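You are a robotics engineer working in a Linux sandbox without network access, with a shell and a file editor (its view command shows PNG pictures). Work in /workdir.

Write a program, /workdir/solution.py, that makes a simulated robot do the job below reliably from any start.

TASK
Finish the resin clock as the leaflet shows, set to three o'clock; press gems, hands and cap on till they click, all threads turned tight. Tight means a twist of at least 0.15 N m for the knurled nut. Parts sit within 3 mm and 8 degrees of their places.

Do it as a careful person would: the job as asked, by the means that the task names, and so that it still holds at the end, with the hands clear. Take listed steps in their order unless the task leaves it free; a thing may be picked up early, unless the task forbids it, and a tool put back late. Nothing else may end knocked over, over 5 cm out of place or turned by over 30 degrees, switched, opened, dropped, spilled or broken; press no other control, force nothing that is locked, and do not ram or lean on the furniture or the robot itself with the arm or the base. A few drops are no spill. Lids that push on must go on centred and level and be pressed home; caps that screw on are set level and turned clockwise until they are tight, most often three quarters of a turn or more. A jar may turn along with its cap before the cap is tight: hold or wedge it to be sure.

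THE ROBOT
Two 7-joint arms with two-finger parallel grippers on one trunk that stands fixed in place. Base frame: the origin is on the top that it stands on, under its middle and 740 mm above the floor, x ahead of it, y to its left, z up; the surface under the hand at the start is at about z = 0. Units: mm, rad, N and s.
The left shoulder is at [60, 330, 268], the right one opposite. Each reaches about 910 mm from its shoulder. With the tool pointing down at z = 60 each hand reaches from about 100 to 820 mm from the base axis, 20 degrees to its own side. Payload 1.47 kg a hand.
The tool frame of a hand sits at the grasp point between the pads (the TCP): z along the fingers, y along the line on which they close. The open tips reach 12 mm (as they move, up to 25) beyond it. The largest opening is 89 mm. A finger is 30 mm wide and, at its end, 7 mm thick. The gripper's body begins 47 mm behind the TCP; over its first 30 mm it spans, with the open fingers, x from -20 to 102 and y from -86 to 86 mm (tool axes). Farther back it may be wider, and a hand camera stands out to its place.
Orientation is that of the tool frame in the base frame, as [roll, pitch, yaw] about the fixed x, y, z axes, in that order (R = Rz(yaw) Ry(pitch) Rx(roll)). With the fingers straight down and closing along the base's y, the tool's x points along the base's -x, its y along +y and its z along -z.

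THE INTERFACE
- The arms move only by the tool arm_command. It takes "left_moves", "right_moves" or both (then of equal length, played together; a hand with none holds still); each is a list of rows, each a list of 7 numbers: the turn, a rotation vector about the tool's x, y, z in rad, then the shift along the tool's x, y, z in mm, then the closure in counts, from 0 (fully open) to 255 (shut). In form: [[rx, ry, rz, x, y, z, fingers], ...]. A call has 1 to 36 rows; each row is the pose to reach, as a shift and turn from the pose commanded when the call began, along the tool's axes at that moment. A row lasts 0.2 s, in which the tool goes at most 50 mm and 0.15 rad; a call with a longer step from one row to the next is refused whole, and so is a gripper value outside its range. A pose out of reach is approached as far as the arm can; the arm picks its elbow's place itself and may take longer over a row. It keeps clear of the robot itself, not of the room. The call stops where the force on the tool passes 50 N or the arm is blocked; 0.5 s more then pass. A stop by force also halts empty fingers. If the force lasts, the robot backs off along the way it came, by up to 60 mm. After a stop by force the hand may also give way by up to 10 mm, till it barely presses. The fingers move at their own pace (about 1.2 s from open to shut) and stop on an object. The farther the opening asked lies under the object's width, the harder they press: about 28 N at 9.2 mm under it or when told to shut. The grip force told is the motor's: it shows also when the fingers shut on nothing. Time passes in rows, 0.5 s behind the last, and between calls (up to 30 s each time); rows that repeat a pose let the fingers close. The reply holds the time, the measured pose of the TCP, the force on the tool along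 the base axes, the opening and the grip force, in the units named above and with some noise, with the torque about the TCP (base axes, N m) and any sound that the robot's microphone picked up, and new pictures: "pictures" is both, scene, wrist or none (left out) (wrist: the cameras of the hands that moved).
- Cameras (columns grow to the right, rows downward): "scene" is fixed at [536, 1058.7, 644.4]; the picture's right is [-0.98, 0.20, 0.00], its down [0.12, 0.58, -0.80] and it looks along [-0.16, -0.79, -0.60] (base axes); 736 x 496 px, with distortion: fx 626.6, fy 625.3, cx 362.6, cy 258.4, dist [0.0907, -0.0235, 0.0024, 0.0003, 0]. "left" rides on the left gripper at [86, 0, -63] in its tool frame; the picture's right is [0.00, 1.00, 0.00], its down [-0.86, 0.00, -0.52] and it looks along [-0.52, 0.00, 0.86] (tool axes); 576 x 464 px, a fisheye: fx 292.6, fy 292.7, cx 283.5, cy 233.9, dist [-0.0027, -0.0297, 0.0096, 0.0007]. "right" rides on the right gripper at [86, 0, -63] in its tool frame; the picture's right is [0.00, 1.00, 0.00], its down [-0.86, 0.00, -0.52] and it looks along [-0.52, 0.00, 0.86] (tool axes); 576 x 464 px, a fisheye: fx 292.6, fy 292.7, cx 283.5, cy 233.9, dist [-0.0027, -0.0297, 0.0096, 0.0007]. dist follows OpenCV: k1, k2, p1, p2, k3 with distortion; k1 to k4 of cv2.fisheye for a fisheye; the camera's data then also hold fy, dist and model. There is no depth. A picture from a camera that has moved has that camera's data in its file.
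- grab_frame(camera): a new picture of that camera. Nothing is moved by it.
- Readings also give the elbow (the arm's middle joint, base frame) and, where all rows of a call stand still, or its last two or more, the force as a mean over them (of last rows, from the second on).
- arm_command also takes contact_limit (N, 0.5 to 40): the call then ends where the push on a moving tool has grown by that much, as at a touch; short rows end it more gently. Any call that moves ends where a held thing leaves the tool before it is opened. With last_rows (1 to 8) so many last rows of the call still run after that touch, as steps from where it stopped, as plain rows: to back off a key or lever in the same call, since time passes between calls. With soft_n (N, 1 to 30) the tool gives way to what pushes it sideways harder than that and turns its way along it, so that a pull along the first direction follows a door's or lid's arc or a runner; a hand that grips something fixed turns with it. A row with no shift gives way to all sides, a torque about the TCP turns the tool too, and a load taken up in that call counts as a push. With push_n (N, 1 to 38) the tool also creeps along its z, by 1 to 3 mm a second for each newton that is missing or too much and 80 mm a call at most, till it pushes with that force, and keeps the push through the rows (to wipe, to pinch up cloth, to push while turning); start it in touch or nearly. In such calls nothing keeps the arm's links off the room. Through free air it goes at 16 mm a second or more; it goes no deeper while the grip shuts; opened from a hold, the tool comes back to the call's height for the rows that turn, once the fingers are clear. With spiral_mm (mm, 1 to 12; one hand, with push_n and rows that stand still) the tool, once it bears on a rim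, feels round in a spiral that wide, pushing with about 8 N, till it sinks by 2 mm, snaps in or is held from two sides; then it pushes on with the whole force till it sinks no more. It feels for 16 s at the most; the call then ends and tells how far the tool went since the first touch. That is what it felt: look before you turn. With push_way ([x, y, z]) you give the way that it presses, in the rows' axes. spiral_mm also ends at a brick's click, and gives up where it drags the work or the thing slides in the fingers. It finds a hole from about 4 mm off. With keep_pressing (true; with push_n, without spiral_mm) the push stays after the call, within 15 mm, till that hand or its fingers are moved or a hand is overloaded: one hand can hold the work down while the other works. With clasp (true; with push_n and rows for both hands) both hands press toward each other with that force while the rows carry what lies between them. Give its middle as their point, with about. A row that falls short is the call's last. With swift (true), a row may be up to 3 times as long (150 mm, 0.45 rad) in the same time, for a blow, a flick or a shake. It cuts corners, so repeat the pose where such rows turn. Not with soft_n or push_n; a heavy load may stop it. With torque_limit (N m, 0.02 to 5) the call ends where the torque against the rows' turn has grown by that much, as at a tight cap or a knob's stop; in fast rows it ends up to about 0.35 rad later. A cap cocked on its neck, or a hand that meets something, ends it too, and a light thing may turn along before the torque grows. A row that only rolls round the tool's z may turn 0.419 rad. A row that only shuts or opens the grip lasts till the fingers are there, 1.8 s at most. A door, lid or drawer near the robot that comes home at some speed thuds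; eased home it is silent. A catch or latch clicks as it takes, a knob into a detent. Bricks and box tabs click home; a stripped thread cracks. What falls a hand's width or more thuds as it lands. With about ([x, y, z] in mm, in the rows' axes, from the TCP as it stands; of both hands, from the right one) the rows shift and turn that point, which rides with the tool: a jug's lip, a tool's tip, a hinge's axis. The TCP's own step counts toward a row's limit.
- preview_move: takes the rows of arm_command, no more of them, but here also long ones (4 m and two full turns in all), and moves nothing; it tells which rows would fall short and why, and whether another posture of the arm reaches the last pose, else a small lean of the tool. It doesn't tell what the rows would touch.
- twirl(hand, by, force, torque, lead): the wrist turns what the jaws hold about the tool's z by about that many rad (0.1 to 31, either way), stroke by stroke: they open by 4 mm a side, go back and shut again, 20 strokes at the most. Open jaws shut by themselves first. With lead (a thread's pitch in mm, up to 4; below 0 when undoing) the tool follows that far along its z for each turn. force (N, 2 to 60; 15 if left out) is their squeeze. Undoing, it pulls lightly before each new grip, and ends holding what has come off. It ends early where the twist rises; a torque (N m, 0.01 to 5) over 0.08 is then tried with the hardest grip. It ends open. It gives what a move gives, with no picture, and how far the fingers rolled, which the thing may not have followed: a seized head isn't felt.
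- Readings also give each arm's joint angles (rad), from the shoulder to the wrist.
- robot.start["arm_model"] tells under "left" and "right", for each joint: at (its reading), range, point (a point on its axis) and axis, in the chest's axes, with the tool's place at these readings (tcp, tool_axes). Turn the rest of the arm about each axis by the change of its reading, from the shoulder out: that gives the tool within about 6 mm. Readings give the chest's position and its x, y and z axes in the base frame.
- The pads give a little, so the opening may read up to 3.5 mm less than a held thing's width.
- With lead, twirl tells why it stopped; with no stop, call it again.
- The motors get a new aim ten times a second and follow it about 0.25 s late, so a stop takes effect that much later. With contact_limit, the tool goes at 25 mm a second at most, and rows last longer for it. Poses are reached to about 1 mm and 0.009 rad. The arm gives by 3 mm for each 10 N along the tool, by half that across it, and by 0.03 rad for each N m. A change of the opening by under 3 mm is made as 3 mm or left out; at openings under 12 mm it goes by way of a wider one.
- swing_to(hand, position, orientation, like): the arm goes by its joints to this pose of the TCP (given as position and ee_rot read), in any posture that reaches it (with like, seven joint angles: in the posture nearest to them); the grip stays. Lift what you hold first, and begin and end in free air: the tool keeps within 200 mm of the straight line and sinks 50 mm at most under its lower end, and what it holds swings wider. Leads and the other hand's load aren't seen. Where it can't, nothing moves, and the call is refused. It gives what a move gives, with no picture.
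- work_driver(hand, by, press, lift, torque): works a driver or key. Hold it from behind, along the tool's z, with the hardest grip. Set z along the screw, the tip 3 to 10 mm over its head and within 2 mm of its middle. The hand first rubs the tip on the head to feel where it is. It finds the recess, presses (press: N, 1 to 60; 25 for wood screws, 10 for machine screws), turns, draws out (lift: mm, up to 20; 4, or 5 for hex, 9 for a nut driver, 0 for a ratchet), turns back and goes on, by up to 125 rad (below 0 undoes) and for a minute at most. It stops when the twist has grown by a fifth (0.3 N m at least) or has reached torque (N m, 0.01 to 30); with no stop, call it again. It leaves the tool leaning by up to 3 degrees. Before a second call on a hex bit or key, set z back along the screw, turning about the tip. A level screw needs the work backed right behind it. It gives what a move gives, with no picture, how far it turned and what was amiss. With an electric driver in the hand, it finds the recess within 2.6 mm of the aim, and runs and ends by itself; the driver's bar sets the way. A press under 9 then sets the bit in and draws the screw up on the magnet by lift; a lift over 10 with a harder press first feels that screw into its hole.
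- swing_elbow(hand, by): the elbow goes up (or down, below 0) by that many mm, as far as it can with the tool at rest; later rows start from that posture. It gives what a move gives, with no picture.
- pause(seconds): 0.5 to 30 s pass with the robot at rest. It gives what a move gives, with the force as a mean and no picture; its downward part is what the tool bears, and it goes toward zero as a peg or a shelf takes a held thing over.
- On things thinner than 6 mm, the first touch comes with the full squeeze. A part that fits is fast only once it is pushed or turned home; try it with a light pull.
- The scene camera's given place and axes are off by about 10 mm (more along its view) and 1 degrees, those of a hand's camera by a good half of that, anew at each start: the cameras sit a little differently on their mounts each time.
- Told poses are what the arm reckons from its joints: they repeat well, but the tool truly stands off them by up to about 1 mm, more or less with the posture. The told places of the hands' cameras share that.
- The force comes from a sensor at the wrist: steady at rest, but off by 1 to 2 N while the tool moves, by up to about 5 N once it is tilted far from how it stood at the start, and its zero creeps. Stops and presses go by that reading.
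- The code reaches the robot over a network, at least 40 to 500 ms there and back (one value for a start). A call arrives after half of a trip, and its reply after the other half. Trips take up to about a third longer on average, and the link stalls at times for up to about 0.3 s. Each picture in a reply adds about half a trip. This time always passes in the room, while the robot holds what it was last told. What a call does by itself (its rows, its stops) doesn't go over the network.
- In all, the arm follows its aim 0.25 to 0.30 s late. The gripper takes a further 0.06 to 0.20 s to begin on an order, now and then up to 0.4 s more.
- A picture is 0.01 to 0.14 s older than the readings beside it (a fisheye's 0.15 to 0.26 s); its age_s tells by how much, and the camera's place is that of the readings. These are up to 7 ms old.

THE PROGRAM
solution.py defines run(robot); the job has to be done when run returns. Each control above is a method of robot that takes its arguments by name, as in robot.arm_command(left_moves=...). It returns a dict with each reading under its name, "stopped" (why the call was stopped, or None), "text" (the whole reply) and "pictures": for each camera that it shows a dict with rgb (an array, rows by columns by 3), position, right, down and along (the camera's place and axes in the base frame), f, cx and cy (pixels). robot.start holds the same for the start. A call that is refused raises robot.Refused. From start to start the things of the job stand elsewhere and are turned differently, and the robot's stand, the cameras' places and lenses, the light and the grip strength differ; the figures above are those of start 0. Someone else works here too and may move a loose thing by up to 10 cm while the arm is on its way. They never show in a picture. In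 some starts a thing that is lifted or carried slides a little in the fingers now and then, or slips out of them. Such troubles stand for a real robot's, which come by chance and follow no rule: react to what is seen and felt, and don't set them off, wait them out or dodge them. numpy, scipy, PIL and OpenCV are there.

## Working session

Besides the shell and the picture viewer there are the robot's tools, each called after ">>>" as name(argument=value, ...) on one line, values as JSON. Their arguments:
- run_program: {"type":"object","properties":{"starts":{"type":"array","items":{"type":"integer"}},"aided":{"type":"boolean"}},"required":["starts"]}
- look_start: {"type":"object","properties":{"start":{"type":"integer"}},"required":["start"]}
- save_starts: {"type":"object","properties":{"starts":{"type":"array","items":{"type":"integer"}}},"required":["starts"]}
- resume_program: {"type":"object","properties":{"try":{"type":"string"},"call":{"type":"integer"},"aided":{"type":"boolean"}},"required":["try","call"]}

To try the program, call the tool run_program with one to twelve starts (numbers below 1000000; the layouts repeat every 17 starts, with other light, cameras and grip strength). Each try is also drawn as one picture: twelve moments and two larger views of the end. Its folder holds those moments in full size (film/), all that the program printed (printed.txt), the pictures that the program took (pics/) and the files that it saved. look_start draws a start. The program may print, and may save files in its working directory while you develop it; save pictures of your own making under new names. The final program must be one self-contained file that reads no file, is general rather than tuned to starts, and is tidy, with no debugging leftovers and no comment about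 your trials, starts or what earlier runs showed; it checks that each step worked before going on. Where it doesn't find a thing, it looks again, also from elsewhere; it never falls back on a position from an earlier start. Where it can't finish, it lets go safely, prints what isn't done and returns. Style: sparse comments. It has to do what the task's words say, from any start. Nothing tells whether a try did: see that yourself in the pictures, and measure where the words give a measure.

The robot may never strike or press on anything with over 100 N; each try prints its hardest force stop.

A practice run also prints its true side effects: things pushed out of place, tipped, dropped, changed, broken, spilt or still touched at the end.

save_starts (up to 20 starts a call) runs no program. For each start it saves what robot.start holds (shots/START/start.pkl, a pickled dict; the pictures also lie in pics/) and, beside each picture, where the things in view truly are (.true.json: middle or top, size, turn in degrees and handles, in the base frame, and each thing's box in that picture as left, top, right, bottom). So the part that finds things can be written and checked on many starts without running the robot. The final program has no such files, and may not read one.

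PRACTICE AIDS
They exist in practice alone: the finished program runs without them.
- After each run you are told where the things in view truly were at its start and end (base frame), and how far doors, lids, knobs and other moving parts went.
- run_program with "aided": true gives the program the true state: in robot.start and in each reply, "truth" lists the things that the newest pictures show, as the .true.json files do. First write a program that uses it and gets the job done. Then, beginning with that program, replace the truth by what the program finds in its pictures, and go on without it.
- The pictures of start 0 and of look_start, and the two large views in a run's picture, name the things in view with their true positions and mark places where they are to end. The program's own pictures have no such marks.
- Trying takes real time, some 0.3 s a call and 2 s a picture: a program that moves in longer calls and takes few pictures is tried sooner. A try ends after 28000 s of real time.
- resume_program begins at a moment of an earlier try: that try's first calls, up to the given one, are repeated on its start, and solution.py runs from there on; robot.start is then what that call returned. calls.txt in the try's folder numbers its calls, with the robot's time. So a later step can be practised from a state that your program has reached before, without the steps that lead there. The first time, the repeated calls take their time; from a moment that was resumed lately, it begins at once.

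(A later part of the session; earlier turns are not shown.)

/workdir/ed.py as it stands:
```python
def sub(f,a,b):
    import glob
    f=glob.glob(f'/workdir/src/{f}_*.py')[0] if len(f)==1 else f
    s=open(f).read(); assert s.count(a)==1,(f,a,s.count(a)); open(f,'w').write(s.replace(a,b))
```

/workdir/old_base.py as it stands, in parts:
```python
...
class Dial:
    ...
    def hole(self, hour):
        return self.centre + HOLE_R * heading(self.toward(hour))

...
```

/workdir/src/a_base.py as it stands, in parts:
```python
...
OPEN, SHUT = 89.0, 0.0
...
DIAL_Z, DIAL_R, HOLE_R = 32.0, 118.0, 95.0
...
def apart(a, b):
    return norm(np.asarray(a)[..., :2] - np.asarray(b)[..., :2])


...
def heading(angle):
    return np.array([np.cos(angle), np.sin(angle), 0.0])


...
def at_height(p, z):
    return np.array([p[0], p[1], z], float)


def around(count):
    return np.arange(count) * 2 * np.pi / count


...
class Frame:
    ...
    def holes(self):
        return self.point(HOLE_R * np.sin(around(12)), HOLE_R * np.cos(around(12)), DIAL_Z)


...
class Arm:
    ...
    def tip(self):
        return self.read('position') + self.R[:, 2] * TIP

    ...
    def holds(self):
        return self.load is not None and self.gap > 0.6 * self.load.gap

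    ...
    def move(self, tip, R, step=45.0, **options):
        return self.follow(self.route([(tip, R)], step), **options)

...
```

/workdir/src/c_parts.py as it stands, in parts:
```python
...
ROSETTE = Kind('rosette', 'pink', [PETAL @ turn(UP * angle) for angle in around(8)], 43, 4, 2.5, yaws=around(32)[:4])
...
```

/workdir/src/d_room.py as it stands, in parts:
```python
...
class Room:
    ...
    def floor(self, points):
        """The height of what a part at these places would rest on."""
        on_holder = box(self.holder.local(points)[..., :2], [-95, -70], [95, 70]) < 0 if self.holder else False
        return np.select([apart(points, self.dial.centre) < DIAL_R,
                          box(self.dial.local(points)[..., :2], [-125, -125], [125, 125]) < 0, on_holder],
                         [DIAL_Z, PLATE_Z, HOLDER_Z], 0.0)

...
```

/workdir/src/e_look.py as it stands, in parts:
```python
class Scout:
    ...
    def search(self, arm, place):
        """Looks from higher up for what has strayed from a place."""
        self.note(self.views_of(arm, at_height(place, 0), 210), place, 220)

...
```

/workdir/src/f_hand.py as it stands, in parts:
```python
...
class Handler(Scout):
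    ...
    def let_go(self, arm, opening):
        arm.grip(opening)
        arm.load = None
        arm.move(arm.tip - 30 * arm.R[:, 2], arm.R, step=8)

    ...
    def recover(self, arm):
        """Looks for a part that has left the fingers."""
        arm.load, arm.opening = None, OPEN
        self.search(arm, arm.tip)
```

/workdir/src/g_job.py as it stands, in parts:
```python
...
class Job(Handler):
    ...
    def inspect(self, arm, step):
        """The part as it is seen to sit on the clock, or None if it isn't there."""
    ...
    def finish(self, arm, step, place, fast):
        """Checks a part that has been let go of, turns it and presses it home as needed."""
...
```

```bash
cd /workdir; cat src/e_look.py src/f_hand.py
```

```text
class Scout:
    """Moves the hands through free air and keeps track of where things are."""

    def __init__(self, rig):
        self.rig, self.room, self.arms = rig, None, []
        self.parked, self.dials = set(), {}

    def go(self, arm, tip, R, skip=None):
        """Travels to a pose and tells whether the hand got there."""
        for _ in range(2):
            path = self.room.path(arm, tip, R, skip)
            if path and arm.follow(path):
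                return True
            if not path or self.rig.reply['stopped']:
                break
            arm.raise_elbow()
        return norm(arm.tip - tip) < 4 and np.linalg.norm(arm.R - R) < 0.1

    def go_best(self, arm, poses, scores):
        """Travels to the best pose that can be reached and returns its index, or None."""
        best = itertools.islice(self.room.ranked(arm, poses, scores), 3)
        return next((i for i in best if self.go(arm, *poses[i])), None)

    def park(self, arm, lanes):
        """Rests an arm where it is least in the way of the points that the other arm needs."""
        def crowding(pose):
            return np.sum(np.maximum(330 - cdist(arm.spheres(pose)[:, :3], lanes).min(1), 0) ** 2) / 5000

        poses, scores = [], []
        for angle, reach, twist in itertools.product(SIDE[arm.side] * np.radians(np.arange(-60, 141, 10)), (280, 400), (-1.5, 0, 1.5)):
            poses.append((at_height(arm.shoulder + reach * heading(angle), 290), tool(angle + np.pi + twist)))
            scores.append(-crowding(poses[-1]) - 2 * abs(angle) - abs(twist))
        scores = np.where(np.minimum(*self.room.clearance(arm, poses, OPEN)) > 35, scores, -np.inf)
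        if arm not in self.parked or -crowding(None) < scores.max() - 6:
            self.straighten(arm)
            self.go_best(arm, poses, scores - scores.max())
            arm.raise_elbow(30)
            self.parked.add(arm)

    def straighten(self, arm):
        """Brings an arm that has wound itself up back to a plain posture, high over the dial."""
        if arm.wound():
            out = bearing(self.room.dial.centre - arm.shoulder)
            twist = np.clip(arm.twist(arm.tip, split(arm.R)[0]), -2, 2)
            self.go(arm, at_height(arm.shoulder + 380 * heading(out), 240), tool(out + np.pi + twist))
            if arm.wound():
                arm.move(at_height(arm.tip, max(arm.tip[2], 200)), arm.R)
                arm.unwind()

    def use(self, arm, *places):
        """Readies an arm for work at some places and takes the other one out of its way."""
        lanes = np.vstack([arm.spheres((at_height(place, 60), TOOL_DOWN))[:, :3] for place in (*places, self.room.dial.centre)])
        for other in self.rig.arms:
            if other is not arm:
                self.park(other, lanes)
        self.parked.discard(arm)
        self.straighten(arm)

    def look_at(self, arm, point, distance, unlike=(), slant=0.0):
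        poses, scores = self.room.vantages(arm, point, distance, unlike, slant)
        return None if self.go_best(arm, poses, scores) is None else arm.look()

    def look_closely(self, arm, point, unlike=()):
        arm.opening = OPEN
        return self.look_at(arm, point, 55, unlike, slant=-0.2) or self.look_at(arm, point, 110, unlike)

    def find_dial(self):
        views = [View(picture) for picture in self.rig.robot.start['pictures'].values()]
        dial = rough_dial(views)
        for arm in self.rig.arms:
            arm.move(at_height(arm.tip, 320), arm.R)
        for arm, swing in itertools.product(self.rig.arms, (0.0, 1.5, -1.5)):
            if dial is None:
                arm.move(np.array([300, 200 * SIDE[arm.side], 320]), tool(np.pi + swing))
                views.append(arm.look())
                dial = rough_dial(views)
        if dial is None:
            raise Trouble('the dial was not found')
        self.room = Room(self.rig.arms, dial)
        self.rig.arms.sort(key=lambda arm: apart(arm.shoulder, dial.centre))

    def calibrate(self, arm):
        """Finds the mount and the colour cast of the arm's camera and returns the views taken for it."""
        self.use(arm)
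        dial, views = self.room.dial, []
        out = bearing(dial.centre - arm.shoulder)
        middle = arm.shoulder + np.clip(apart(dial.centre, arm.shoulder), 300, 560) * heading(out)
        for stops in (((2.3, 0, 280), (2.3, 70, 140), (0.8, -70, 140), (-0.8, 70, 140), (-2.3, -70, 140)),
                      ((-1.5, 50, 190), (0, 0, 110), (1.5, -50, 190))):
            for twist, aside, height in stops:
                self.go(arm, at_height(middle + aside * dial.axes[0], height), tool(out + np.pi + twist * SIDE[arm.side]))
                views.append(arm.look())
            result = calibrate(views, dial)
            if result:
                arm.mount, dial = result
                self.dials[arm] = self.room.dial = dial
                views = [View(view.picture, arm.mount) for view in views]
                sky = plane(dial.point(-35, 60, 0), 15, 3.0, DIAL_Z)
                arm.balance = 210 / np.median(np.vstack([view.sample(sky)[view.shows(sky)] for view in views]), 0)
                return [View(view.picture, arm.mount, arm.balance) for view in views]
        return []

    def start(self):
        self.find_dial()
        views = [view for arm in self.rig.arms[::-1] for view in self.calibrate(arm)]
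        self.arms = [arm for arm in self.rig.arms if arm in self.dials]
        if not self.arms:
            raise Trouble('the holes of the dial were not found')
        self.survey(views=views)

    def survey(self, thorough=False, views=()):
        """Looks over the whole table and lists the loose parts anew."""
        places = [(-340, -140), (-320, 130), (0, -200), (330, -140), (330, 120)]
        places += [(-540, 0), (540, 0), (-200, -330), (200, -330), (0, 0), (0, 150)] * thorough
        points, views = [self.room.dial.point(right, up, 0) for right, up in places], list(views)
        arms = self.arms if thorough else self.arms[:1]
        for arm in arms[::-1]:
            mine = [arm.shoulder + np.clip(apart(p, arm.shoulder), 260, 660) * unit(p - arm.shoulder) for p in points
                    if arm is min(arms, key=lambda a: abs(apart(a.shoulder, p) - 480))]
            for point in sorted(mine, key=lambda p: bearing(p - arm.shoulder)):
                self.use(arm, *mine)
                views += self.views_of(arm, point, 230)
        self.room.find_furniture(views)
        self.room.parts = self.room.spot(views, self.room.dial.point(0, -60, 0), 660 if thorough else 560)

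    def views_of(self, arm, point, distance):
        views = []
        for _ in range(2):
            views += filter(None, [self.look_at(arm, point, distance, views)])
        return views

    def note(self, views, place, half):
        """Adds what the views show around a place to the list of parts and returns it."""
        seen = [part for part in self.room.spot(views, place, half) if apart(part.middle, place) < half]
        self.room.parts = [old for old in self.room.parts if not any(
            new.kind.colour == old.kind.colour and new.covers(old.middle) for new in seen)] + seen
        return seen

    def search(self, arm, place):
        """Looks from higher up for what has strayed from a place."""
        self.note(self.views_of(arm, at_height(place, 0), 210), place, 220)

    def measure(self, views, part):
        return identify(self.room.without_neighbours(views, part), part.middle, [part.kind], self.room.floors(part.middle))

    def examine(self, arm, part, first):
        """Adds close views to a first one till it is clear how a part lies; None if it isn't there."""
        views, colour, place, found = [first], part.kind.colour, part.middle, None
        self.room.parts.remove(part)
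        while len(views) < 5 and not (found and found.margin > 40):
            view = self.look_closely(arm, place, views)
            if view is None:
                break
            views.append(view)
            if len(views) == 2:
                near = [other for other in self.note(views, place, 60) if other.kind.colour == colour]
                if not near:
                    return None
                part = min(near, key=lambda other: apart(other.middle, place))
                self.room.parts.remove(part)
                place = part.middle
            found = self.measure(views, part)
        found = found or self.measure(views, part)
        if found.plausible():
            self.room.parts.append(found)
            return found
        return None


class Grip:
    """A way to take a part and the change of lean that sets it down as wanted."""

    def __init__(self, part, yaw, lean, across, swing=0.0):
        self.part, self.lean, self.swing = part, lean, swing
        self.R = tool(yaw, lean)
        rested = Part(part.kind, 0, 0, 0, part.tilt - abs(swing), 0)
        before, after = (height - across * np.sin(a) - 15 * abs(np.sin(a)) - 1.2
                         for height, a in ((part.middle[2] - part.floor, lean), (rested.middle[2], lean + swing)))
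        self.depth = min(part.kind.depth, before / np.cos(lean))
        self.fall = max(self.depth * np.cos(lean + swing) - after, 0)
        self.tip = part.middle + self.R @ [-across, 0, self.depth]
        self.score = 5 * (self.depth - part.kind.depth) - 0.8 * abs(across) - 4 * self.fall * (2 if part.kind.height > 15 else 1)
        self.opening = part.kind.width + 10


def plain_grips(part):
    """Grips that keep a part as it lies."""
    for angle, lean, across in itertools.product(around(24), (0, 0.2, -0.2, 0.4, -0.4), (0, 4, -4, 8, -8)):
        if part.kind is ROSETTE:
            if across or abs(wrap(angle, np.pi / 4)) > 0.01:
                continue
            angle += np.pi / 8
        skew = abs(np.sin(angle)) * (part.kind.bladed or np.sin(part.tilt) > 0.01)
        grip = Grip(part, part.yaw + angle, lean, across)
        grip.score -= 40 * abs(lean) + 12 * (lean != 0) + 30 * skew + 12 * (part.kind.bladed and np.cos(angle) > 0)
        if not (part.kind.bladed and skew > 0.75):
            yield grip


def turning_grips(part):
    """Leaning grips with which a part can be set down upright, or at least on its side or its point."""
    change = part.tilt if part.tilt < 1.65 else 1.74 if part.kind.bladed else part.tilt - np.pi / 2
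    for yaw, way, across in itertools.product(part.yaw + around(16 if np.sin(part.tilt) < 0.01 else 1), (1, -1), range(-12, 13)):
        for steep in np.arange(0.3, 1.06, 0.125):
            lean = steep if way > 0 else steep - change
            if -0.7 < steep - change <= 0.2:
                grip = Grip(part, yaw + (way < 0) * np.pi, lean, across, -way * change)
                grip.score += 0.7 * abs(across)
                yield grip


class Handler(Scout):
    """Takes parts and sets them down."""

    def choose(self, arm, grips, variety=0):
        """The best of the grips that leaves room for the fingers and can be reached, or None."""
        grips = [grip for grip in grips if grip.depth > -1 and grip.fall < 9]
        if not grips:
            return None
        part, poses = grips[0].part, [(grip.tip, grip.R) for grip in grips]
        _, narrow, wide = np.minimum.accumulate([self.room.clearance(arm, poses, part.kind.width + play, part)[0]
                                                    for play in (0, 6, 12)])
        arm.opening = part.kind.width + 12
        fingers, rest = np.maximum(wide, narrow - 1.5), self.room.access(arm, poses, arm.opening, part)
        scores = np.minimum(fingers, 4) * 5 + np.minimum(rest, 20) + [grip.score for grip in grips]
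        scores = np.where((fingers > -3) & (rest > 3), scores + variety * self.rig.chance.random(len(grips)), -np.inf)
        for i in self.room.ranked(arm, poses, scores, part, hovering(poses)):
            grips[i].opening = part.kind.width + (12 if wide[i] > min(2, narrow[i] - 1.5) else 6)
            return grips[i]
        return None

    def touch(self, arm, tip, R, force=4.0):
        """Creeps toward a pose till something is felt; returns the way left."""
        arm.move(tip, R, step=1.5, contact_limit=force)
        return float(norm(arm.tip - tip))

    def take(self, arm, grip):
        """Grips a part and lifts it; tells whether the hand holds it."""
        part, R = grip.part, grip.R
        arm.opening = grip.opening
        if not self.go(arm, grip.tip - HOVER * R[:, 2], R, part):
            return False
        patch = Patch(*self.room.without_neighbours([arm.look()], part), part.middle, part.kind)
        seen = polish(part.shifted(0, 0, 0), [patch], (1.5, 0.7, 0.3))
        if patch.match(seen) < 0.2 or apart(seen.middle, part.middle) > 4:
            return False
        shift = (seen.middle - part.middle) * 0.6
        tip = grip.tip + shift
        if arm.move(tip - 16 * R[:, 2], R, step=10, contact_limit=8):
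            arm.settle(tip - 16 * R[:, 2], R)
            if self.touch(arm, tip, R, 5) < 3:
                arm.settle(tip, R)
                arm.grip(SHUT)
                middle = arm.R.T @ (part.middle + shift - arm.tip) * [1, 0, 1]
                arm.load = Load(part.kind, middle, arm.R.T @ part.R, arm.gap, grip)
                self.room.parts.remove(part)
                if 6 < arm.gap < part.kind.width + (6 if part.tilt else 2):
                    arm.move(arm.tip + 25 * UP, R, step=8)
                    return arm.holds()
        self.let_go(arm, grip.opening)
        self.search(arm, part.middle)
        return False

    def let_go(self, arm, opening):
        arm.grip(opening)
        arm.load = None
        arm.move(arm.tip - 30 * arm.R[:, 2], arm.R, step=8)

    def free_places(self, arm, kind):
        """Places on the bare table with room around them, and how handy each is."""
        main = self.arms[0]
        points = plane(self.room.dial.centre, 560, 35.0, 10).reshape(-1, 3)
        room = self.room.distance(arm, points) - kind.length
        merit = np.minimum(room, 130) / 6 - sum(np.abs(apart(points, a.shoulder) - 490) for a in {arm, main}) / 12
        merit -= sum(np.maximum(330 - apart(points, shoulder), 0) for shoulder in SHOULDER.values()) / 8
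        merit = np.where((room > 25) & self.room.on_table(points, 110) & (self.room.floor(points) == 0), merit, -np.inf)
        best = np.argsort(-merit)[:40]
        return points[best], merit[best]

    def set_down(self, arm):
        """Sets the load down in the open, placed well for the next grip."""
        load, main = arm.load, self.arms[0]
        grip, kind = load.grip, load.kind
        parts, poses, scores = [], [], []
        for (place, merit), yaw in itertools.product(zip(*self.free_places(arm, kind)), around(12)):
            R = tool(yaw, grip.lean + grip.swing)
            axes = R @ load.turn
            tilt = grip.part.tilt - abs(grip.swing)
            parts.append(Part(kind, *place[:2], bearing(axes[:, 2] if np.sin(tilt) > 0.01 else axes[:, 0] * np.cos(tilt)), tilt, 0))
            poses.append((parts[-1].middle + grip.fall * UP - R @ load.middle, R))
            scores.append(merit - self.rig.chance.random())
        room = np.minimum(self.room.clearance(arm, poses, kind.width + 14)[0], self.room.access(arm, poses, kind.width + 14))
        if tilt or kind.bladed:
            flat = kind.bladed and tilt < np.pi / 2
            nexts = [(part.lowered(0.0).middle + 25 * UP, tool(part.yaw + np.pi)) if flat else
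                     (part.middle + 25 * UP, tool(part.yaw, 1.05)) for part in parts]
            room = np.minimum(room, self.room.access(main, nexts, kind.width + 12) - 15)
            scores = np.array(scores) - [main.strain(tip, R) + 4 * abs(main.twist(tip, split(R)[0])) for tip, R in nexts]
        entries = [(tip + 20 * UP, R) for tip, R in poses]
        for i in self.room.ranked(arm, poses, np.where(room > 0, scores + np.minimum(room, 20), -np.inf), None, entries):
            tip, R = poses[i]
            if self.go(arm, *entries[i]) and arm.holds():
                arm.settle(tip + 6 * UP, R)
                arm.move(tip - 4 * UP, R, step=0.7, contact_limit=2.5)
                self.room.parts.append(self.lay_flat(arm, parts[i]) if kind.bladed and grip.swing else parts[i])
                return self.let_go(arm, kind.width + 14)
            if not arm.holds():
                return self.recover(arm)
        raise Trouble(f'no place to set the {kind.name} down')

    def lay_flat(self, arm, part):
        """Lowers the hub of a hand that stands on its point, so that it pivots in the fingers."""
        yaw, lean = split(arm.R)[0], arm.load.grip.lean + arm.load.grip.swing
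        arc = [(part.lowered(s * part.tilt), tool(yaw, s * lean)) for s in np.linspace(0.95, 0.05, 19)]
        arm.follow([(low.middle - R @ arm.load.middle, R) for low, R in arc], contact_limit=20)
        return part.lowered(0.0)

    def topple(self, arm, part, variety):
        """Tips a hand that stands on its edge over with the fingertips, top side up if there's room."""
        ways = [heading(part.yaw + angle) for angle in (0, 0, np.pi, np.pi)]
        poses = [(part.middle + 18 * way + 5 * UP, tool(part.yaw + side * np.pi / 2)) for way, side in zip(ways, (1, -1, 1, -1))]
        arm.opening = SHUT
        room = np.minimum(self.room.clearance(arm, poses, SHUT, part)[0], self.room.access(arm, poses, SHUT, part))
        scores = np.minimum(room, 10) - [0, 0, 12, 12] + 4 * variety * self.rig.chance.random(4)
        i = self.go_best(arm, hovering(poses), np.where(room > 0, scores, -np.inf))
        if i is not None:
            tip, R = poses[i]
            if self.touch(arm, tip, R) < 3:
                self.touch(arm, tip - 17 * ways[i], R)
            arm.move(arm.tip + 30 * UP, R)
        return i is not None

    def recover(self, arm):
        """Looks for a part that has left the fingers."""
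        arm.load, arm.opening = None, OPEN
        self.search(arm, arm.tip)
```

```bash
cd /workdir; cat src/g_job.py; cat debug_tail.py build.py lg.py
```

```text
class Step:
    """A part's place on the clock: the height of its foot when seated and when it first meets its seat."""

    def __init__(self, kind, seat, entry, hour=None, straddle=None):
        self.kind, self.seat, self.entry, self.hour, self.straddle = kind, seat, entry, hour, straddle
        self.is_gem, self.snaps = kind in GEMS.values(), straddle is not None
        self.name = f'{kind.name} at {hour}' if hour else kind.name

    def part(self, dial):
        place = dial.holes()[self.hour % 12] if self.is_gem else dial.centre
        return Part(self.kind, *place[:2], dial.toward(self.hour or 12), 0.0, self.seat)


HOURS = {'black': (12, 3, 6, 9), 'red': (1, 2), 'orange': (4, 5), 'purple': (10, 11), 'green': (7, 8)}
STEPS = [Step(GEMS[colour], DIAL_Z - 8, DIAL_Z, hour, SHUT) for colour, hours in HOURS.items() for hour in hours] + [
    Step(ROSETTE, DIAL_Z, SPINDLE_TOP), Step(NUT, 44.5, SPINDLE_TOP), Step(HOUR_HAND, 51, SPINDLE_TOP, 3, 10),
    Step(MINUTE_HAND, 61, SPINDLE_TOP, 12, 9), Step(CAP, 70, SPINDLE_TOP, None, SHUT)]


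class Job(Handler):
    def seatings(self, arm, step, middle, turned, lean):
        """Poses that hold a load in its place on the clock, and how good each is."""
        goal = step.part(self.dials[arm])
        held = bearing((tool(0, lean) @ turned)[:, 0])
        yaws = goal.yaw - held + around(1 if step.kind.bladed else 8 if step.kind is ROSETTE else 24)
        poses = [(goal.middle - tool(yaw, lean) @ middle, tool(yaw, lean)) for yaw in yaws]
        room = self.room.clearance(arm, poses, step.kind.width + 12)[1]
        scores = np.minimum(room, 30) - [5 * abs(arm.twist(tip, yaw)) for (tip, _), yaw in zip(poses, yaws)]
        return poses, np.where(room > 3, scores, -np.inf)

    def candidate(self, kind, tried):
        """The likeliest part of a kind; places that were tried before count against it."""
        for thorough, overdue in ((False, 6), (True, 10)):
            if len(tried) == overdue or not any(part.kind is kind for part in self.room.parts):
                self.survey(thorough)
        parts = [part for part in self.room.parts if part.kind is kind]
        if not parts:
            raise Trouble(f'the {kind.name} was not found')
        return max(parts, key=lambda part: part.match - 0.15 * sum(apart(place, part.middle) < 20 for place in tried))

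    def fetch(self, step, part, attempt):
        """One move toward holding a part upright for a step; returns the arm once it does."""
        for arm in self.arms:
            if arm is not self.arms[0] and apart(arm.shoulder, part.middle) > 760:
                continue
            self.use(arm, part.middle, step.part(self.room.dial).middle)
            view = self.look_closely(arm, part.middle)
            if view is None:
                continue
            place, part = part.middle, self.examine(arm, part, view)
            if part is None:
                return self.search(arm, place)
            if part.kind is not step.kind:
                return None
            if part.spin:
                if self.topple(arm, part, attempt):
                    return None
                continue
            grip = (part.tilt and attempt % 5 < 4 and self.choose(arm, turning_grips(part), attempt)
                    or self.choose(arm, plain_grips(part), attempt))
            if grip:
                break
        else:
            return None
        if not self.take(arm, grip):
            return self.recover(arm) if arm.load else None
        if part.tilt == 0 and (step.is_gem or grip.lean == 0):
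            return arm
        return self.set_down(arm)

    def find_hole(self, arm, hour, R):
        """Where a hole is now, since the dial has play on its stand."""
        expected = self.dials[arm].holes()[hour % 12]
        if self.go(arm, at_height(expected + 30 * heading(split(R)[0]), 75), R):
            view = arm.look()
            spots = view.hit(dark_spots(view, expected, 20), DIAL_Z)
            if len(spots) and apart(spots, expected).min() < 8:
                return spots[apart(spots, expected).argmin()]
        return expected

    def insert(self, arm, step, tip, R):
        """Lowers the load into its seat and tells whether it went in."""
        above = tip + (step.entry - step.seat + 4) * UP
        if not (self.go(arm, above + 8 * UP, R) and arm.holds()):
            return False
        arm.settle(above, R, 0.5)
        caught, down = tip[2] + min(5, step.entry - step.seat - 2), (R.T @ -UP).tolist()
        for _ in range(3):
            self.touch(arm, at_height(arm.tip, tip[2] - 3), R)
            rim = arm.tip[2]
            for options in ({}, {'spiral_mm': 4}):
                if arm.tip[2] > caught and not self.rig.clicked:
                    arm.stay(3, push_n=10, push_way=down, **options)
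            if self.rig.clicked or not caught < arm.tip[2] < rim - 1.5:
                break
        if step.snaps and arm.tip[2] < caught and not self.rig.clicked:
            arm.stay(5, push_n=14, push_way=down)
        return self.rig.clicked or arm.tip[2] < caught

    def inspect(self, arm, step):
        """The part as it is seen to sit on the clock, or None if it isn't there."""
        goal, views = step.part(self.dials[arm]), []
        for _ in range(3):
            views += filter(None, [self.look_at(arm, goal.middle, 70, views)])
            patches = [Patch(view, goal.middle, step.kind) for view in views]
            turns = step.kind.yaws if step.kind is ROSETTE else np.radians(np.arange(-40, 41, 8)) if step.kind.bladed else [0]
            if patches:
                part = max((polish(goal.shifted(0, 0, a), patches, (1.5, 0.7, 0.3)) for a in turns), key=lambda p: p.score)
                part.match = np.mean([patch.match(part) for patch in patches])
                if part.match > 0.25 and apart(part.middle, goal.middle) < 6:
                    return part
        return None

    def align(self, arm, step, part, error):
        """Turns a part that sits on the spindle back by its error."""
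        part = Part(step.kind, *self.dials[arm].centre[:2], part.yaw, 0.0, step.seat)
        grip = self.choose(arm, [grip for grip in plain_grips(part) if grip.lean == 0 and apart(grip.tip, part.middle) < 1])
        if grip:
            arm.opening = grip.opening
            if self.go(arm, at_height(grip.tip, SPINDLE_TOP + 15), grip.R):
                arm.settle(grip.tip, grip.R)
                arm.grip(SHUT)
                arm.move(grip.tip, turn(-error * UP) @ arm.R, torque_limit=0.3)
                self.let_go(arm, grip.opening)

    def press(self, arm, step, place):
        """Presses a part home with the fingertips and tells whether it clicked."""
        top, yaw = at_height(place, step.seat + step.kind.height), split(arm.R)[0]
        above = at_height(top, max(top[2] + 12, step.entry + 6))
        poses = [(above, tool(yaw + angle)) for angle in around(8)]
        arm.opening = step.straddle
        scores = np.minimum(self.room.clearance(arm, poses, 10)[1], 20) - 5 * np.abs(wrap(around(8)))
        if self.go_best(arm, poses, scores) is None:
            return False
        R = tool(split(arm.R)[0])
        arm.settle(above, R, 0.9 if step.straddle == SHUT else 0.6)
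        self.touch(arm, top - 3 * UP, R)
        for force in (14, 22, 30, 38):
            if not self.rig.clicked:
                arm.stay(5, push_n=force)
        for _ in range(6):
            if not self.rig.clicked and not self.rig.reply['stopped'] and norm(arm.read('wrist_force')) < 45:
                arm.move(arm.tip - UP, arm.R)
        arm.move(at_height(arm.tip, top[2] + 8), R, step=4)
        self.let_go(arm, 30)
        return self.rig.clicked

    def tighten(self, arm, step, place):
        """Turns the nut down till it is tight, with the fingertips clear of the rosette."""
        arm.opening, turns = NUT.width + 12, 0
        if not self.go(arm, at_height(place, SPINDLE_TOP + 10), tool(split(arm.R)[0])):
            return False
        for _ in range(12):
            arm.opening = NUT.width + 12
            arm.stay()
            arm.settle(at_height(place, max(step.seat + 2.5 - 0.75 * turns, 43.7)), tool(split(arm.R)[0]))
            reply = self.rig.call('twirl', hand=arm.side, by=2 * np.pi, torque=0.25, lead=0.75)
            turns += reply['fingers rolled'] / (2 * np.pi)
            if 'rose to the torque' in reply['text'] and arm.gap > NUT.width:
                break
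        else:
            turns = None
        self.let_go(arm, NUT.width + 12)
        return turns is not None

    def mount(self, arm, step):
        """Puts the load in its place and makes it fast; tells whether that worked."""
        load, goal = arm.load, step.part(self.dials[arm])
        poses, scores = self.seatings(arm, step, load.middle, load.turn, load.grip.lean)
        index = next(self.room.ranked(arm, poses, scores), None)
        self.rig.clicked = False
        for attempt in range(0 if index is None else 2):
            tip, R = poses[index]
            if step.is_gem:
                tip = tip + (self.find_hole(arm, step.hour, R) - goal.middle) * [1, 1, 0]
            if arm.holds() and self.insert(arm, step, tip, R):
                break
            if not arm.holds():
                return self.recover(arm)
            arm.move(at_height(arm.tip, tip[2] + step.entry - step.seat + 12), R, step=5)
        else:
            if index is None and arm is self.arms[0]:
                self.arms.reverse()
            return self.set_down(arm)
        place = arm.tip + arm.R @ load.middle
        fast = self.rig.clicked if step.snaps else step.kind is ROSETTE
        self.let_go(arm, max(step.kind.width + 12, arm.gap))
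        return self.finish(arm, step, place, fast)

    def finish(self, arm, step, place, fast):
        """Checks a part that has been let go of, turns it and presses it home as needed."""
        goal = step.part(self.dials[arm])
        for attempt in range(5):
            part = self.inspect(arm, step)
            if part is None and not self.rig.clicked:
                return self.search(arm, place)
            error = wrap(part.yaw - goal.yaw, np.pi / 4 if step.kind is ROSETTE else 2 * np.pi) if part else 0
            if abs(error) > np.radians(4.5):
                self.align(arm, step, part, error)
            elif fast:
                return True
            else:
                fast = (self.press if step.snaps else self.tighten)(arm, step, place if attempt == 0 else part.middle)
        raise Trouble(f'the {step.name} is on but not fast or not straight')

    def effort(self, arm, step):
        """How awkward the place of a step is for an arm."""
        reach = apart(arm.shoulder, step.part(self.room.dial).middle)
        return 4 * max(235 - reach, 0) + max(reach - 600, 0) + 60 * self.rig.arms.index(arm)

    def work(self, todo):
        self.start()
        while todo:
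            step, tried = todo[0], []
            self.arms.sort(key=lambda arm: self.effort(arm, step))
            for attempt in range(14):
                part = self.candidate(step.kind, tried)
                tried.append(part.middle)
                arm = self.fetch(step, part, attempt)
                if arm and self.mount(arm, step):
                    break
            else:
                raise Trouble(f'the {step.name} would not go on')
            self.room.mounted.append(todo.pop(0).part(self.room.dial))

    def withdraw(self):
        """Lowers what is still held onto what lies below, lets go and lifts the hands clear."""
        for arm in self.rig.arms:
            if arm.holds():
                arm.move(at_height(arm.tip, 0), arm.R, step=4, contact_limit=4)
                self.let_go(arm, arm.gap + 10)
            if arm.tip[2] < 200:
                arm.move(at_height(arm.tip, 200), arm.R)


def run(robot):
    job, todo = Job(Rig(robot)), list(STEPS)
    try:
        job.work(todo)
    except (Trouble, robot.Refused) as trouble:
        print(f'Stopped: {trouble}. Not done: {", ".join(step.name for step in todo)}.')
    job.withdraw()


# ---- development logging ----
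import time as _time, pickle as _pickle, functools as _ft, traceback as _tb
np.set_printoptions(suppress=True, precision=1, linewidth=200)
_log = open('log.txt', 'w', buffering=1); _S = {'n': 0, 'depth': 0, 't0': _time.time(), 'cases': [], 'truth': []}
def _say(*a): print('  ' * _S['depth'] + ' '.join(str(x) for x in a), file=_log)
def _d(x):
    if isinstance(x, Part): return f'<{x.kind.name} {x.middle} yaw {np.degrees(x.yaw) % 360:.0f} tilt {np.degrees(x.tilt):.0f}{'+-'[int(x.spin<0)]*bool(x.spin)} fl {x.floor:.0f} m {x.match:.2f} s {x.score:.0f} mg {x.margin:.0f}>'
    if isinstance(x, Grip): return f'<grip {x.part.kind.name} yaw {np.degrees(split(x.R)[0]) % 360:.0f} lean {x.lean:.2f} swing {x.swing:.2f} depth {x.depth:.1f} tip {x.tip} open {x.opening}>'
    if isinstance(x, Arm): return x.side[0]
    if isinstance(x, Step): return x.name
    if isinstance(x, np.ndarray): return str(x) if x.ndim == 1 else ''
    if isinstance(x, (list, tuple)): return ' '.join(_d(y) for y in x)
    return '' if isinstance(x, View) or hasattr(x, '__next__') else str(x)
def _wrap(cls, name):
    f = getattr(cls, name, None)
    if f is None: return
    @_ft.wraps(f)
    def g(self, *a, **k):
        _say(f'> {name} #{_S["n"]}', _d(a)); _S['depth'] += 1
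        try: r = f(self, *a, **k)
        finally: _S['depth'] -= 1
        _say(f'< {name}', _d(r), f'[{_time.time() - _S["t0"]:.0f}s]')
        if name == 'survey':
            for p in self.room.parts: _say('   ', _d(p))
        if name in ('examine', 'inspect') and r is not None:
            t = [t for t in _S['truth'] if apart(t['centre'], r.middle) < (45 if r.kind.bladed else 15)]
            _say('   truth', [(x['name'], x['centre'], x['yaw'], x['tilt']) for x in t])
        if name in ('recover', 'set_down', 'search', 'press', 'align', 'topple', 'lay_flat') or name in ('take', 'mount', 'insert', 'inspect') and not r or name == 'survey' and _S['n'] > 160:
            _S.setdefault('events', []).append(name + ('' if r is None else '+' if r else '-'))
        return r
    setattr(cls, name, g)
for _n in 'survey calibrate search examine choose take set_down recover fetch find_hole insert press tighten mount inspect align finish topple lay_flat'.split(): _wrap(Job, _n)
_call = Rig.call
def _logged(self, name, **a):
    r = _call(self, name, **a); _S['n'] += 1
    if r.get('truth'): _S['truth'] = r['truth']
    for arm in self.arms:
        h = arm.side
        if h + '_moves' in a or a.get('hand') == h:
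            o = {k: v for k, v in a.items() if k not in ('left_moves', 'right_moves', 'hand', 'push_way') and v != 'none'}
            extra = [l[:150] for l in r['text'].split('\n') if l.startswith(('heard', 'stopped')) or 'reach' in l or 'went since' in l or 'twist' in l or 'rolled' in l]
            extra = [l for l in extra if 'changed by as much' not in l] + ['TOUCH'] * any('changed by as much' in l for l in extra)
            _say(f". #{_S['n']} {r['t']:.0f}", h[0], name if name != 'arm_command' else '', o or '', arm.tip, 'F', arm.read('wrist_force'), 'g', arm.gap, *(['q', arm.read('joint angles')] if np.abs(arm.read('joint angles')[[2,4]]).max()>.7 else []), *(lambda e: [f'e{e:.0f}'] * int(e > 60))(norm(arm.read('elbow') - arm.elbow(arm.tip, arm.R))), *extra * (name != 'swing_elbow'))
    return r
Rig.call = _logged
_identify = identify
def identify(views, place, kinds, floors, upright=False):
    r = _identify(views, place, kinds, floors, upright)
    if not upright and len(kinds) == 1:
        _S['cases'].append(([(cv2.imencode('.png', v.rgb)[1], {k: x for k, x in v.picture.items() if k != 'rgb'}, v.p, v.R, v.balance, v.gap) for v in views], place, kinds[0].name, floors, _S['truth']))
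    return r
_run = run
def run(robot):
    try: _run(robot)
    except Exception: print(_tb.format_exc()[-900:])
    print('events', ' '.join(_S.get('events', [])), f'calls {_S["n"]} {_time.time() - _S["t0"]:.0f}s')
    if robot.start.get('truth'): _pickle.dump(_S['cases'], open('cases.pkl', 'wb'))

_path, _reaches, _insert = Room.path, Arm.reaches, Job.insert
def _p(self, *a, **k):
    r = _path(self, *a, **k)
    if r is None: _say('! no path', a[1])
    return r
def _r(self, poses):
    r = _reaches(self, poses)
    if not r: _say('! no reach', poses[-1][0], _S.get('why', ''))
    return r
Room.path, Arm.reaches = _p, _r
_touch = Job.touch
def _t(self, arm, tip, R, *a):
    if arm.load and _S['truth'] and arm.load is not _S.get('load'):
        _S['load'] = arm.load; arm.look(); m = arm.tip + arm.R @ arm.load.middle
        _say('! held', [(x['name'], arm.R.T @ (x['centre'] - m), x['yaw'], x['tilt']) for x in _S['truth'] if x['centre'][2] > m[2] - 9 and apart(x['centre'], m) < (45 if arm.load.kind.bladed else 12)])
    return _touch(self, arm, tip, R, *a)
Job.touch = _t
_unwind = Arm.unwind
def _u(self): _S.setdefault('events', []).append('unwind'); _unwind(self)
Arm.unwind = _u
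_init = Rig.__init__
def _i(self, robot):
    _init(self, robot)
    class R:
        def __getattr__(s, n): return getattr(robot, n)
        def preview_move(s, **k):
            r = robot.preview_move(**k); _S['why'] = r['text'].split('(row')[-1][:110]; return r
    self.robot = R()
Rig.__init__ = _i
import sys, glob
def source(parts=None):
    return ''.join(open(f).read() for f in sorted(glob.glob('/workdir/src/[a-h]_*.py')) if parts is None or f.split('/')[-1][0] in parts)
if __name__ == '__main__':
    text = source() + (open('/workdir/debug_tail.py').read() if 'debug' in sys.argv else '')
    compile(text, 'solution', 'exec')
    open('/workdir/solution.py', 'w').write(text)
import sys,re,glob
# lg.py RUN START from to [all]
f=glob.glob(f'runs/{int(sys.argv[1]):03d}_start{sys.argv[2]}/log.txt')[0]
a,b=int(sys.argv[3]),int(sys.argv[4]); full=len(sys.argv)>5
n=0
for l in open(f):
    m=re.search(r'#(\d+)',l)
    if m: n=int(m.group(1))
    s=l.strip()
    if not a<=n<=b: continue
    if re.match(r'(> (choose|fetch|park|finish|inspect|insert)|< (park None \[|fetch|mount|finish))',s): continue
    if s.startswith('.') and not (full or 'stopped' in s or 'reach' in s): continue
    if 'pictures' in s and full and sys.argv[5]!='pics': continue
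    s=re.sub(r' \[\d+s\]','',s); s=re.sub(r'\s+',' ',s).replace('[ ','[').replace(' ]',']').replace("'",'')
    s=s.replace('; the commanded pose is now the measured one','').replace('stopped in row','stop')
    print(s[:200])
```

```bash
cd /workdir; cat > /tmp/e1.py <<'EOF'
from ed import sub
sub('g', """            if not arm.holds():
                return self.recover(arm)
            arm.move(at_height(arm.tip, tip[2] + step.entry""", """            if not arm.holds():
                if step.is_gem or apart(arm.tip, goal.middle) > 60:
                    return self.recover(arm)
                self.let_go(arm, OPEN)
                return self.finish(arm, step, goal.middle, step.kind is ROSETTE)
            arm.move(at_height(arm.tip, tip[2] + step.entry""")
sub('g', """        for attempt in range(5):
            part = self.inspect(arm, step)
            if part is None and not self.rig.clicked:
                return self.search(arm, place)
""", """        for attempt in range(5):
            part = self.inspect(arm, step)
            if not self.rig.clicked and (part is None or step.is_gem and attempt == 2):
                return self.search(arm, place)
""")
sub('d', """        \"\"\"The heights at which the foot of a part near a place could be; a gem may stand in a hole of the holder.\"\"\"
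        levels = set(self.floor(place + 6 * np.array([heading(angle) for angle in around(4)])))
""", """        \"\"\"The heights at which the foot of a part near a place could be; a gem may stand in a hole.\"\"\"
        levels = set(self.floor(place + 6 * np.array([heading(angle) for angle in around(4)])))
        if apart(self.dial.holes(), place).min() < 6:
            levels.add(DIAL_Z - 7)
""")
EOF
PYTHONPATH=. python3 /tmp/e1.py && python3 build.py debug; cat ed.py; python3 lg.py 29 14 0 2000 | grep -n -i -A12 "recover" | head -70
```

```text
def sub(f,a,b):
    import glob
    f=glob.glob(f'/workdir/src/{f}_*.py')[0] if len(f)==1 else f
    s=open(f).read(); assert s.count(a)==1,(f,a,s.count(a)); open(f,'w').write(s.replace(a,b))
133:> recover #218 r
134-> search #218 r [248.9 -139.9 110.3]
135-< search None
136:< recover None
137-> straighten #223 r
138-< straighten None
139-> examine #225 r <red gem [226.4 -133.5 12.5] yaw 0 tilt 0 fl 0 m 0.75 s 259 mg inf>
140-< examine <red gem [226.4 -133.7 9.] yaw 230 tilt 90 fl 0 m 0.78 s 358 mg 93>
141-truth [(red gem, [228.0, -132.0, 9.0], -38.0, 90)]
142-< choose None
143-< choose <grip red gem yaw 110 lean 0.00 swing 0.00 depth 2.0 tip [223.6 -126.1 7.] open 30>
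144-> take #227 r <grip red gem yaw 110 lean 0.00 swing 0.00 depth 2.0 tip [223.6 -126.1 7.] open 30>
145-< take True
146-> set_down #233 r
147-< set_down None
148-> straighten #239 r
--
170:> recover #269 r
171-> search #269 r [332. -481.3 109.6]
172-< search None
173:< recover None
174-> straighten #274 r
175-< straighten None
176-> examine #279 r <red gem [351.3 -481.3 12.5] yaw 0 tilt 0 fl 0 m 0.78 s 283 mg inf>
177-< examine <red gem [351.6 -481.8 9.] yaw 232 tilt 90 fl 0 m 0.90 s 469 mg 92>
178-truth [(red gem, [353.0, -480.0, 9.0], -37.0, 90)]
179-< choose <grip red gem yaw 52 lean 0.00 swing 0.00 depth 2.0 tip [351.6 -481.8 7.] open 30>
180-> take #281 r <grip red gem yaw 52 lean 0.00 swing 0.00 depth 2.0 tip [351.6 -481.8 7.] open 30>
181-< take True
182-> set_down #289 r
183-< set_down None
184-> straighten #296 r
185-< straighten None
--
330:> recover #537 r
331-> search #537 r [445.3 -216.1 45.2]
332-< search None
333:< recover None
334-> straighten #542 r
335-< straighten None
336-> examine #544 r <purple gem [441.3 -220.8 44.5] yaw 0 tilt 0 fl 32 m 0.68 s 203 mg inf>
337-< examine <purple gem [442.3 -221.7 40.5] yaw 0 tilt 180 fl 32 m 0.76 s 316 mg 46>
338-truth [(purple gem, [442.0, -221.0, 36.0], 163.0, 0)]
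339-< choose <grip purple gem yaw 225 lean -0.52 swing 1.57 depth -0.8 tip [443.2 -220.8 40.7] open 30>
340-> take #552 r <grip purple gem yaw 225 lean -0.52 swing 1.57 depth -0.8 tip [443.2 -220.8 40.7] open 30>
341-> search #560 r [442.3 -221.7 40.5]
342-< search None
343-< take False
344-> straighten #565 r
345-< straighten None
--
451:> recover #766 r
452-> search #766 r [359.9 -270. 91.5]
453-< search None
454:< recover None
455-> survey #770 False
456-> straighten #770 r
457-< straighten None
458-< survey None
459-<minute hand [387. -668. 4.5] yaw 71 tilt 0 fl 0 m 0.72 s 502 mg 406>
460-<hour hand [180.9 -577. 4.5] yaw 97 tilt 0 fl 0 m 0.75 s 459 mg 510>
461-<cap [219.9 -483.2 6.] yaw 0 tilt 0 fl 0 m 0.58 s 132 mg 547>
462-> survey #795 True
463-> straighten #795 r
464-< straighten None
465-! no reach [-120. -544.5 290.] every row is in reach
466-> straighten #799 l
```

```bash
cd /workdir; cat > /tmp/e1.py <<'EOF'
from ed import sub
sub('g', """                self.let_go(arm, OPEN)
""", """                self.let_go(arm, step.kind.width + 12)
""")
EOF
PYTHONPATH=. python3 /tmp/e1.py && python3 build.py debug
```

```text
(no output)
```

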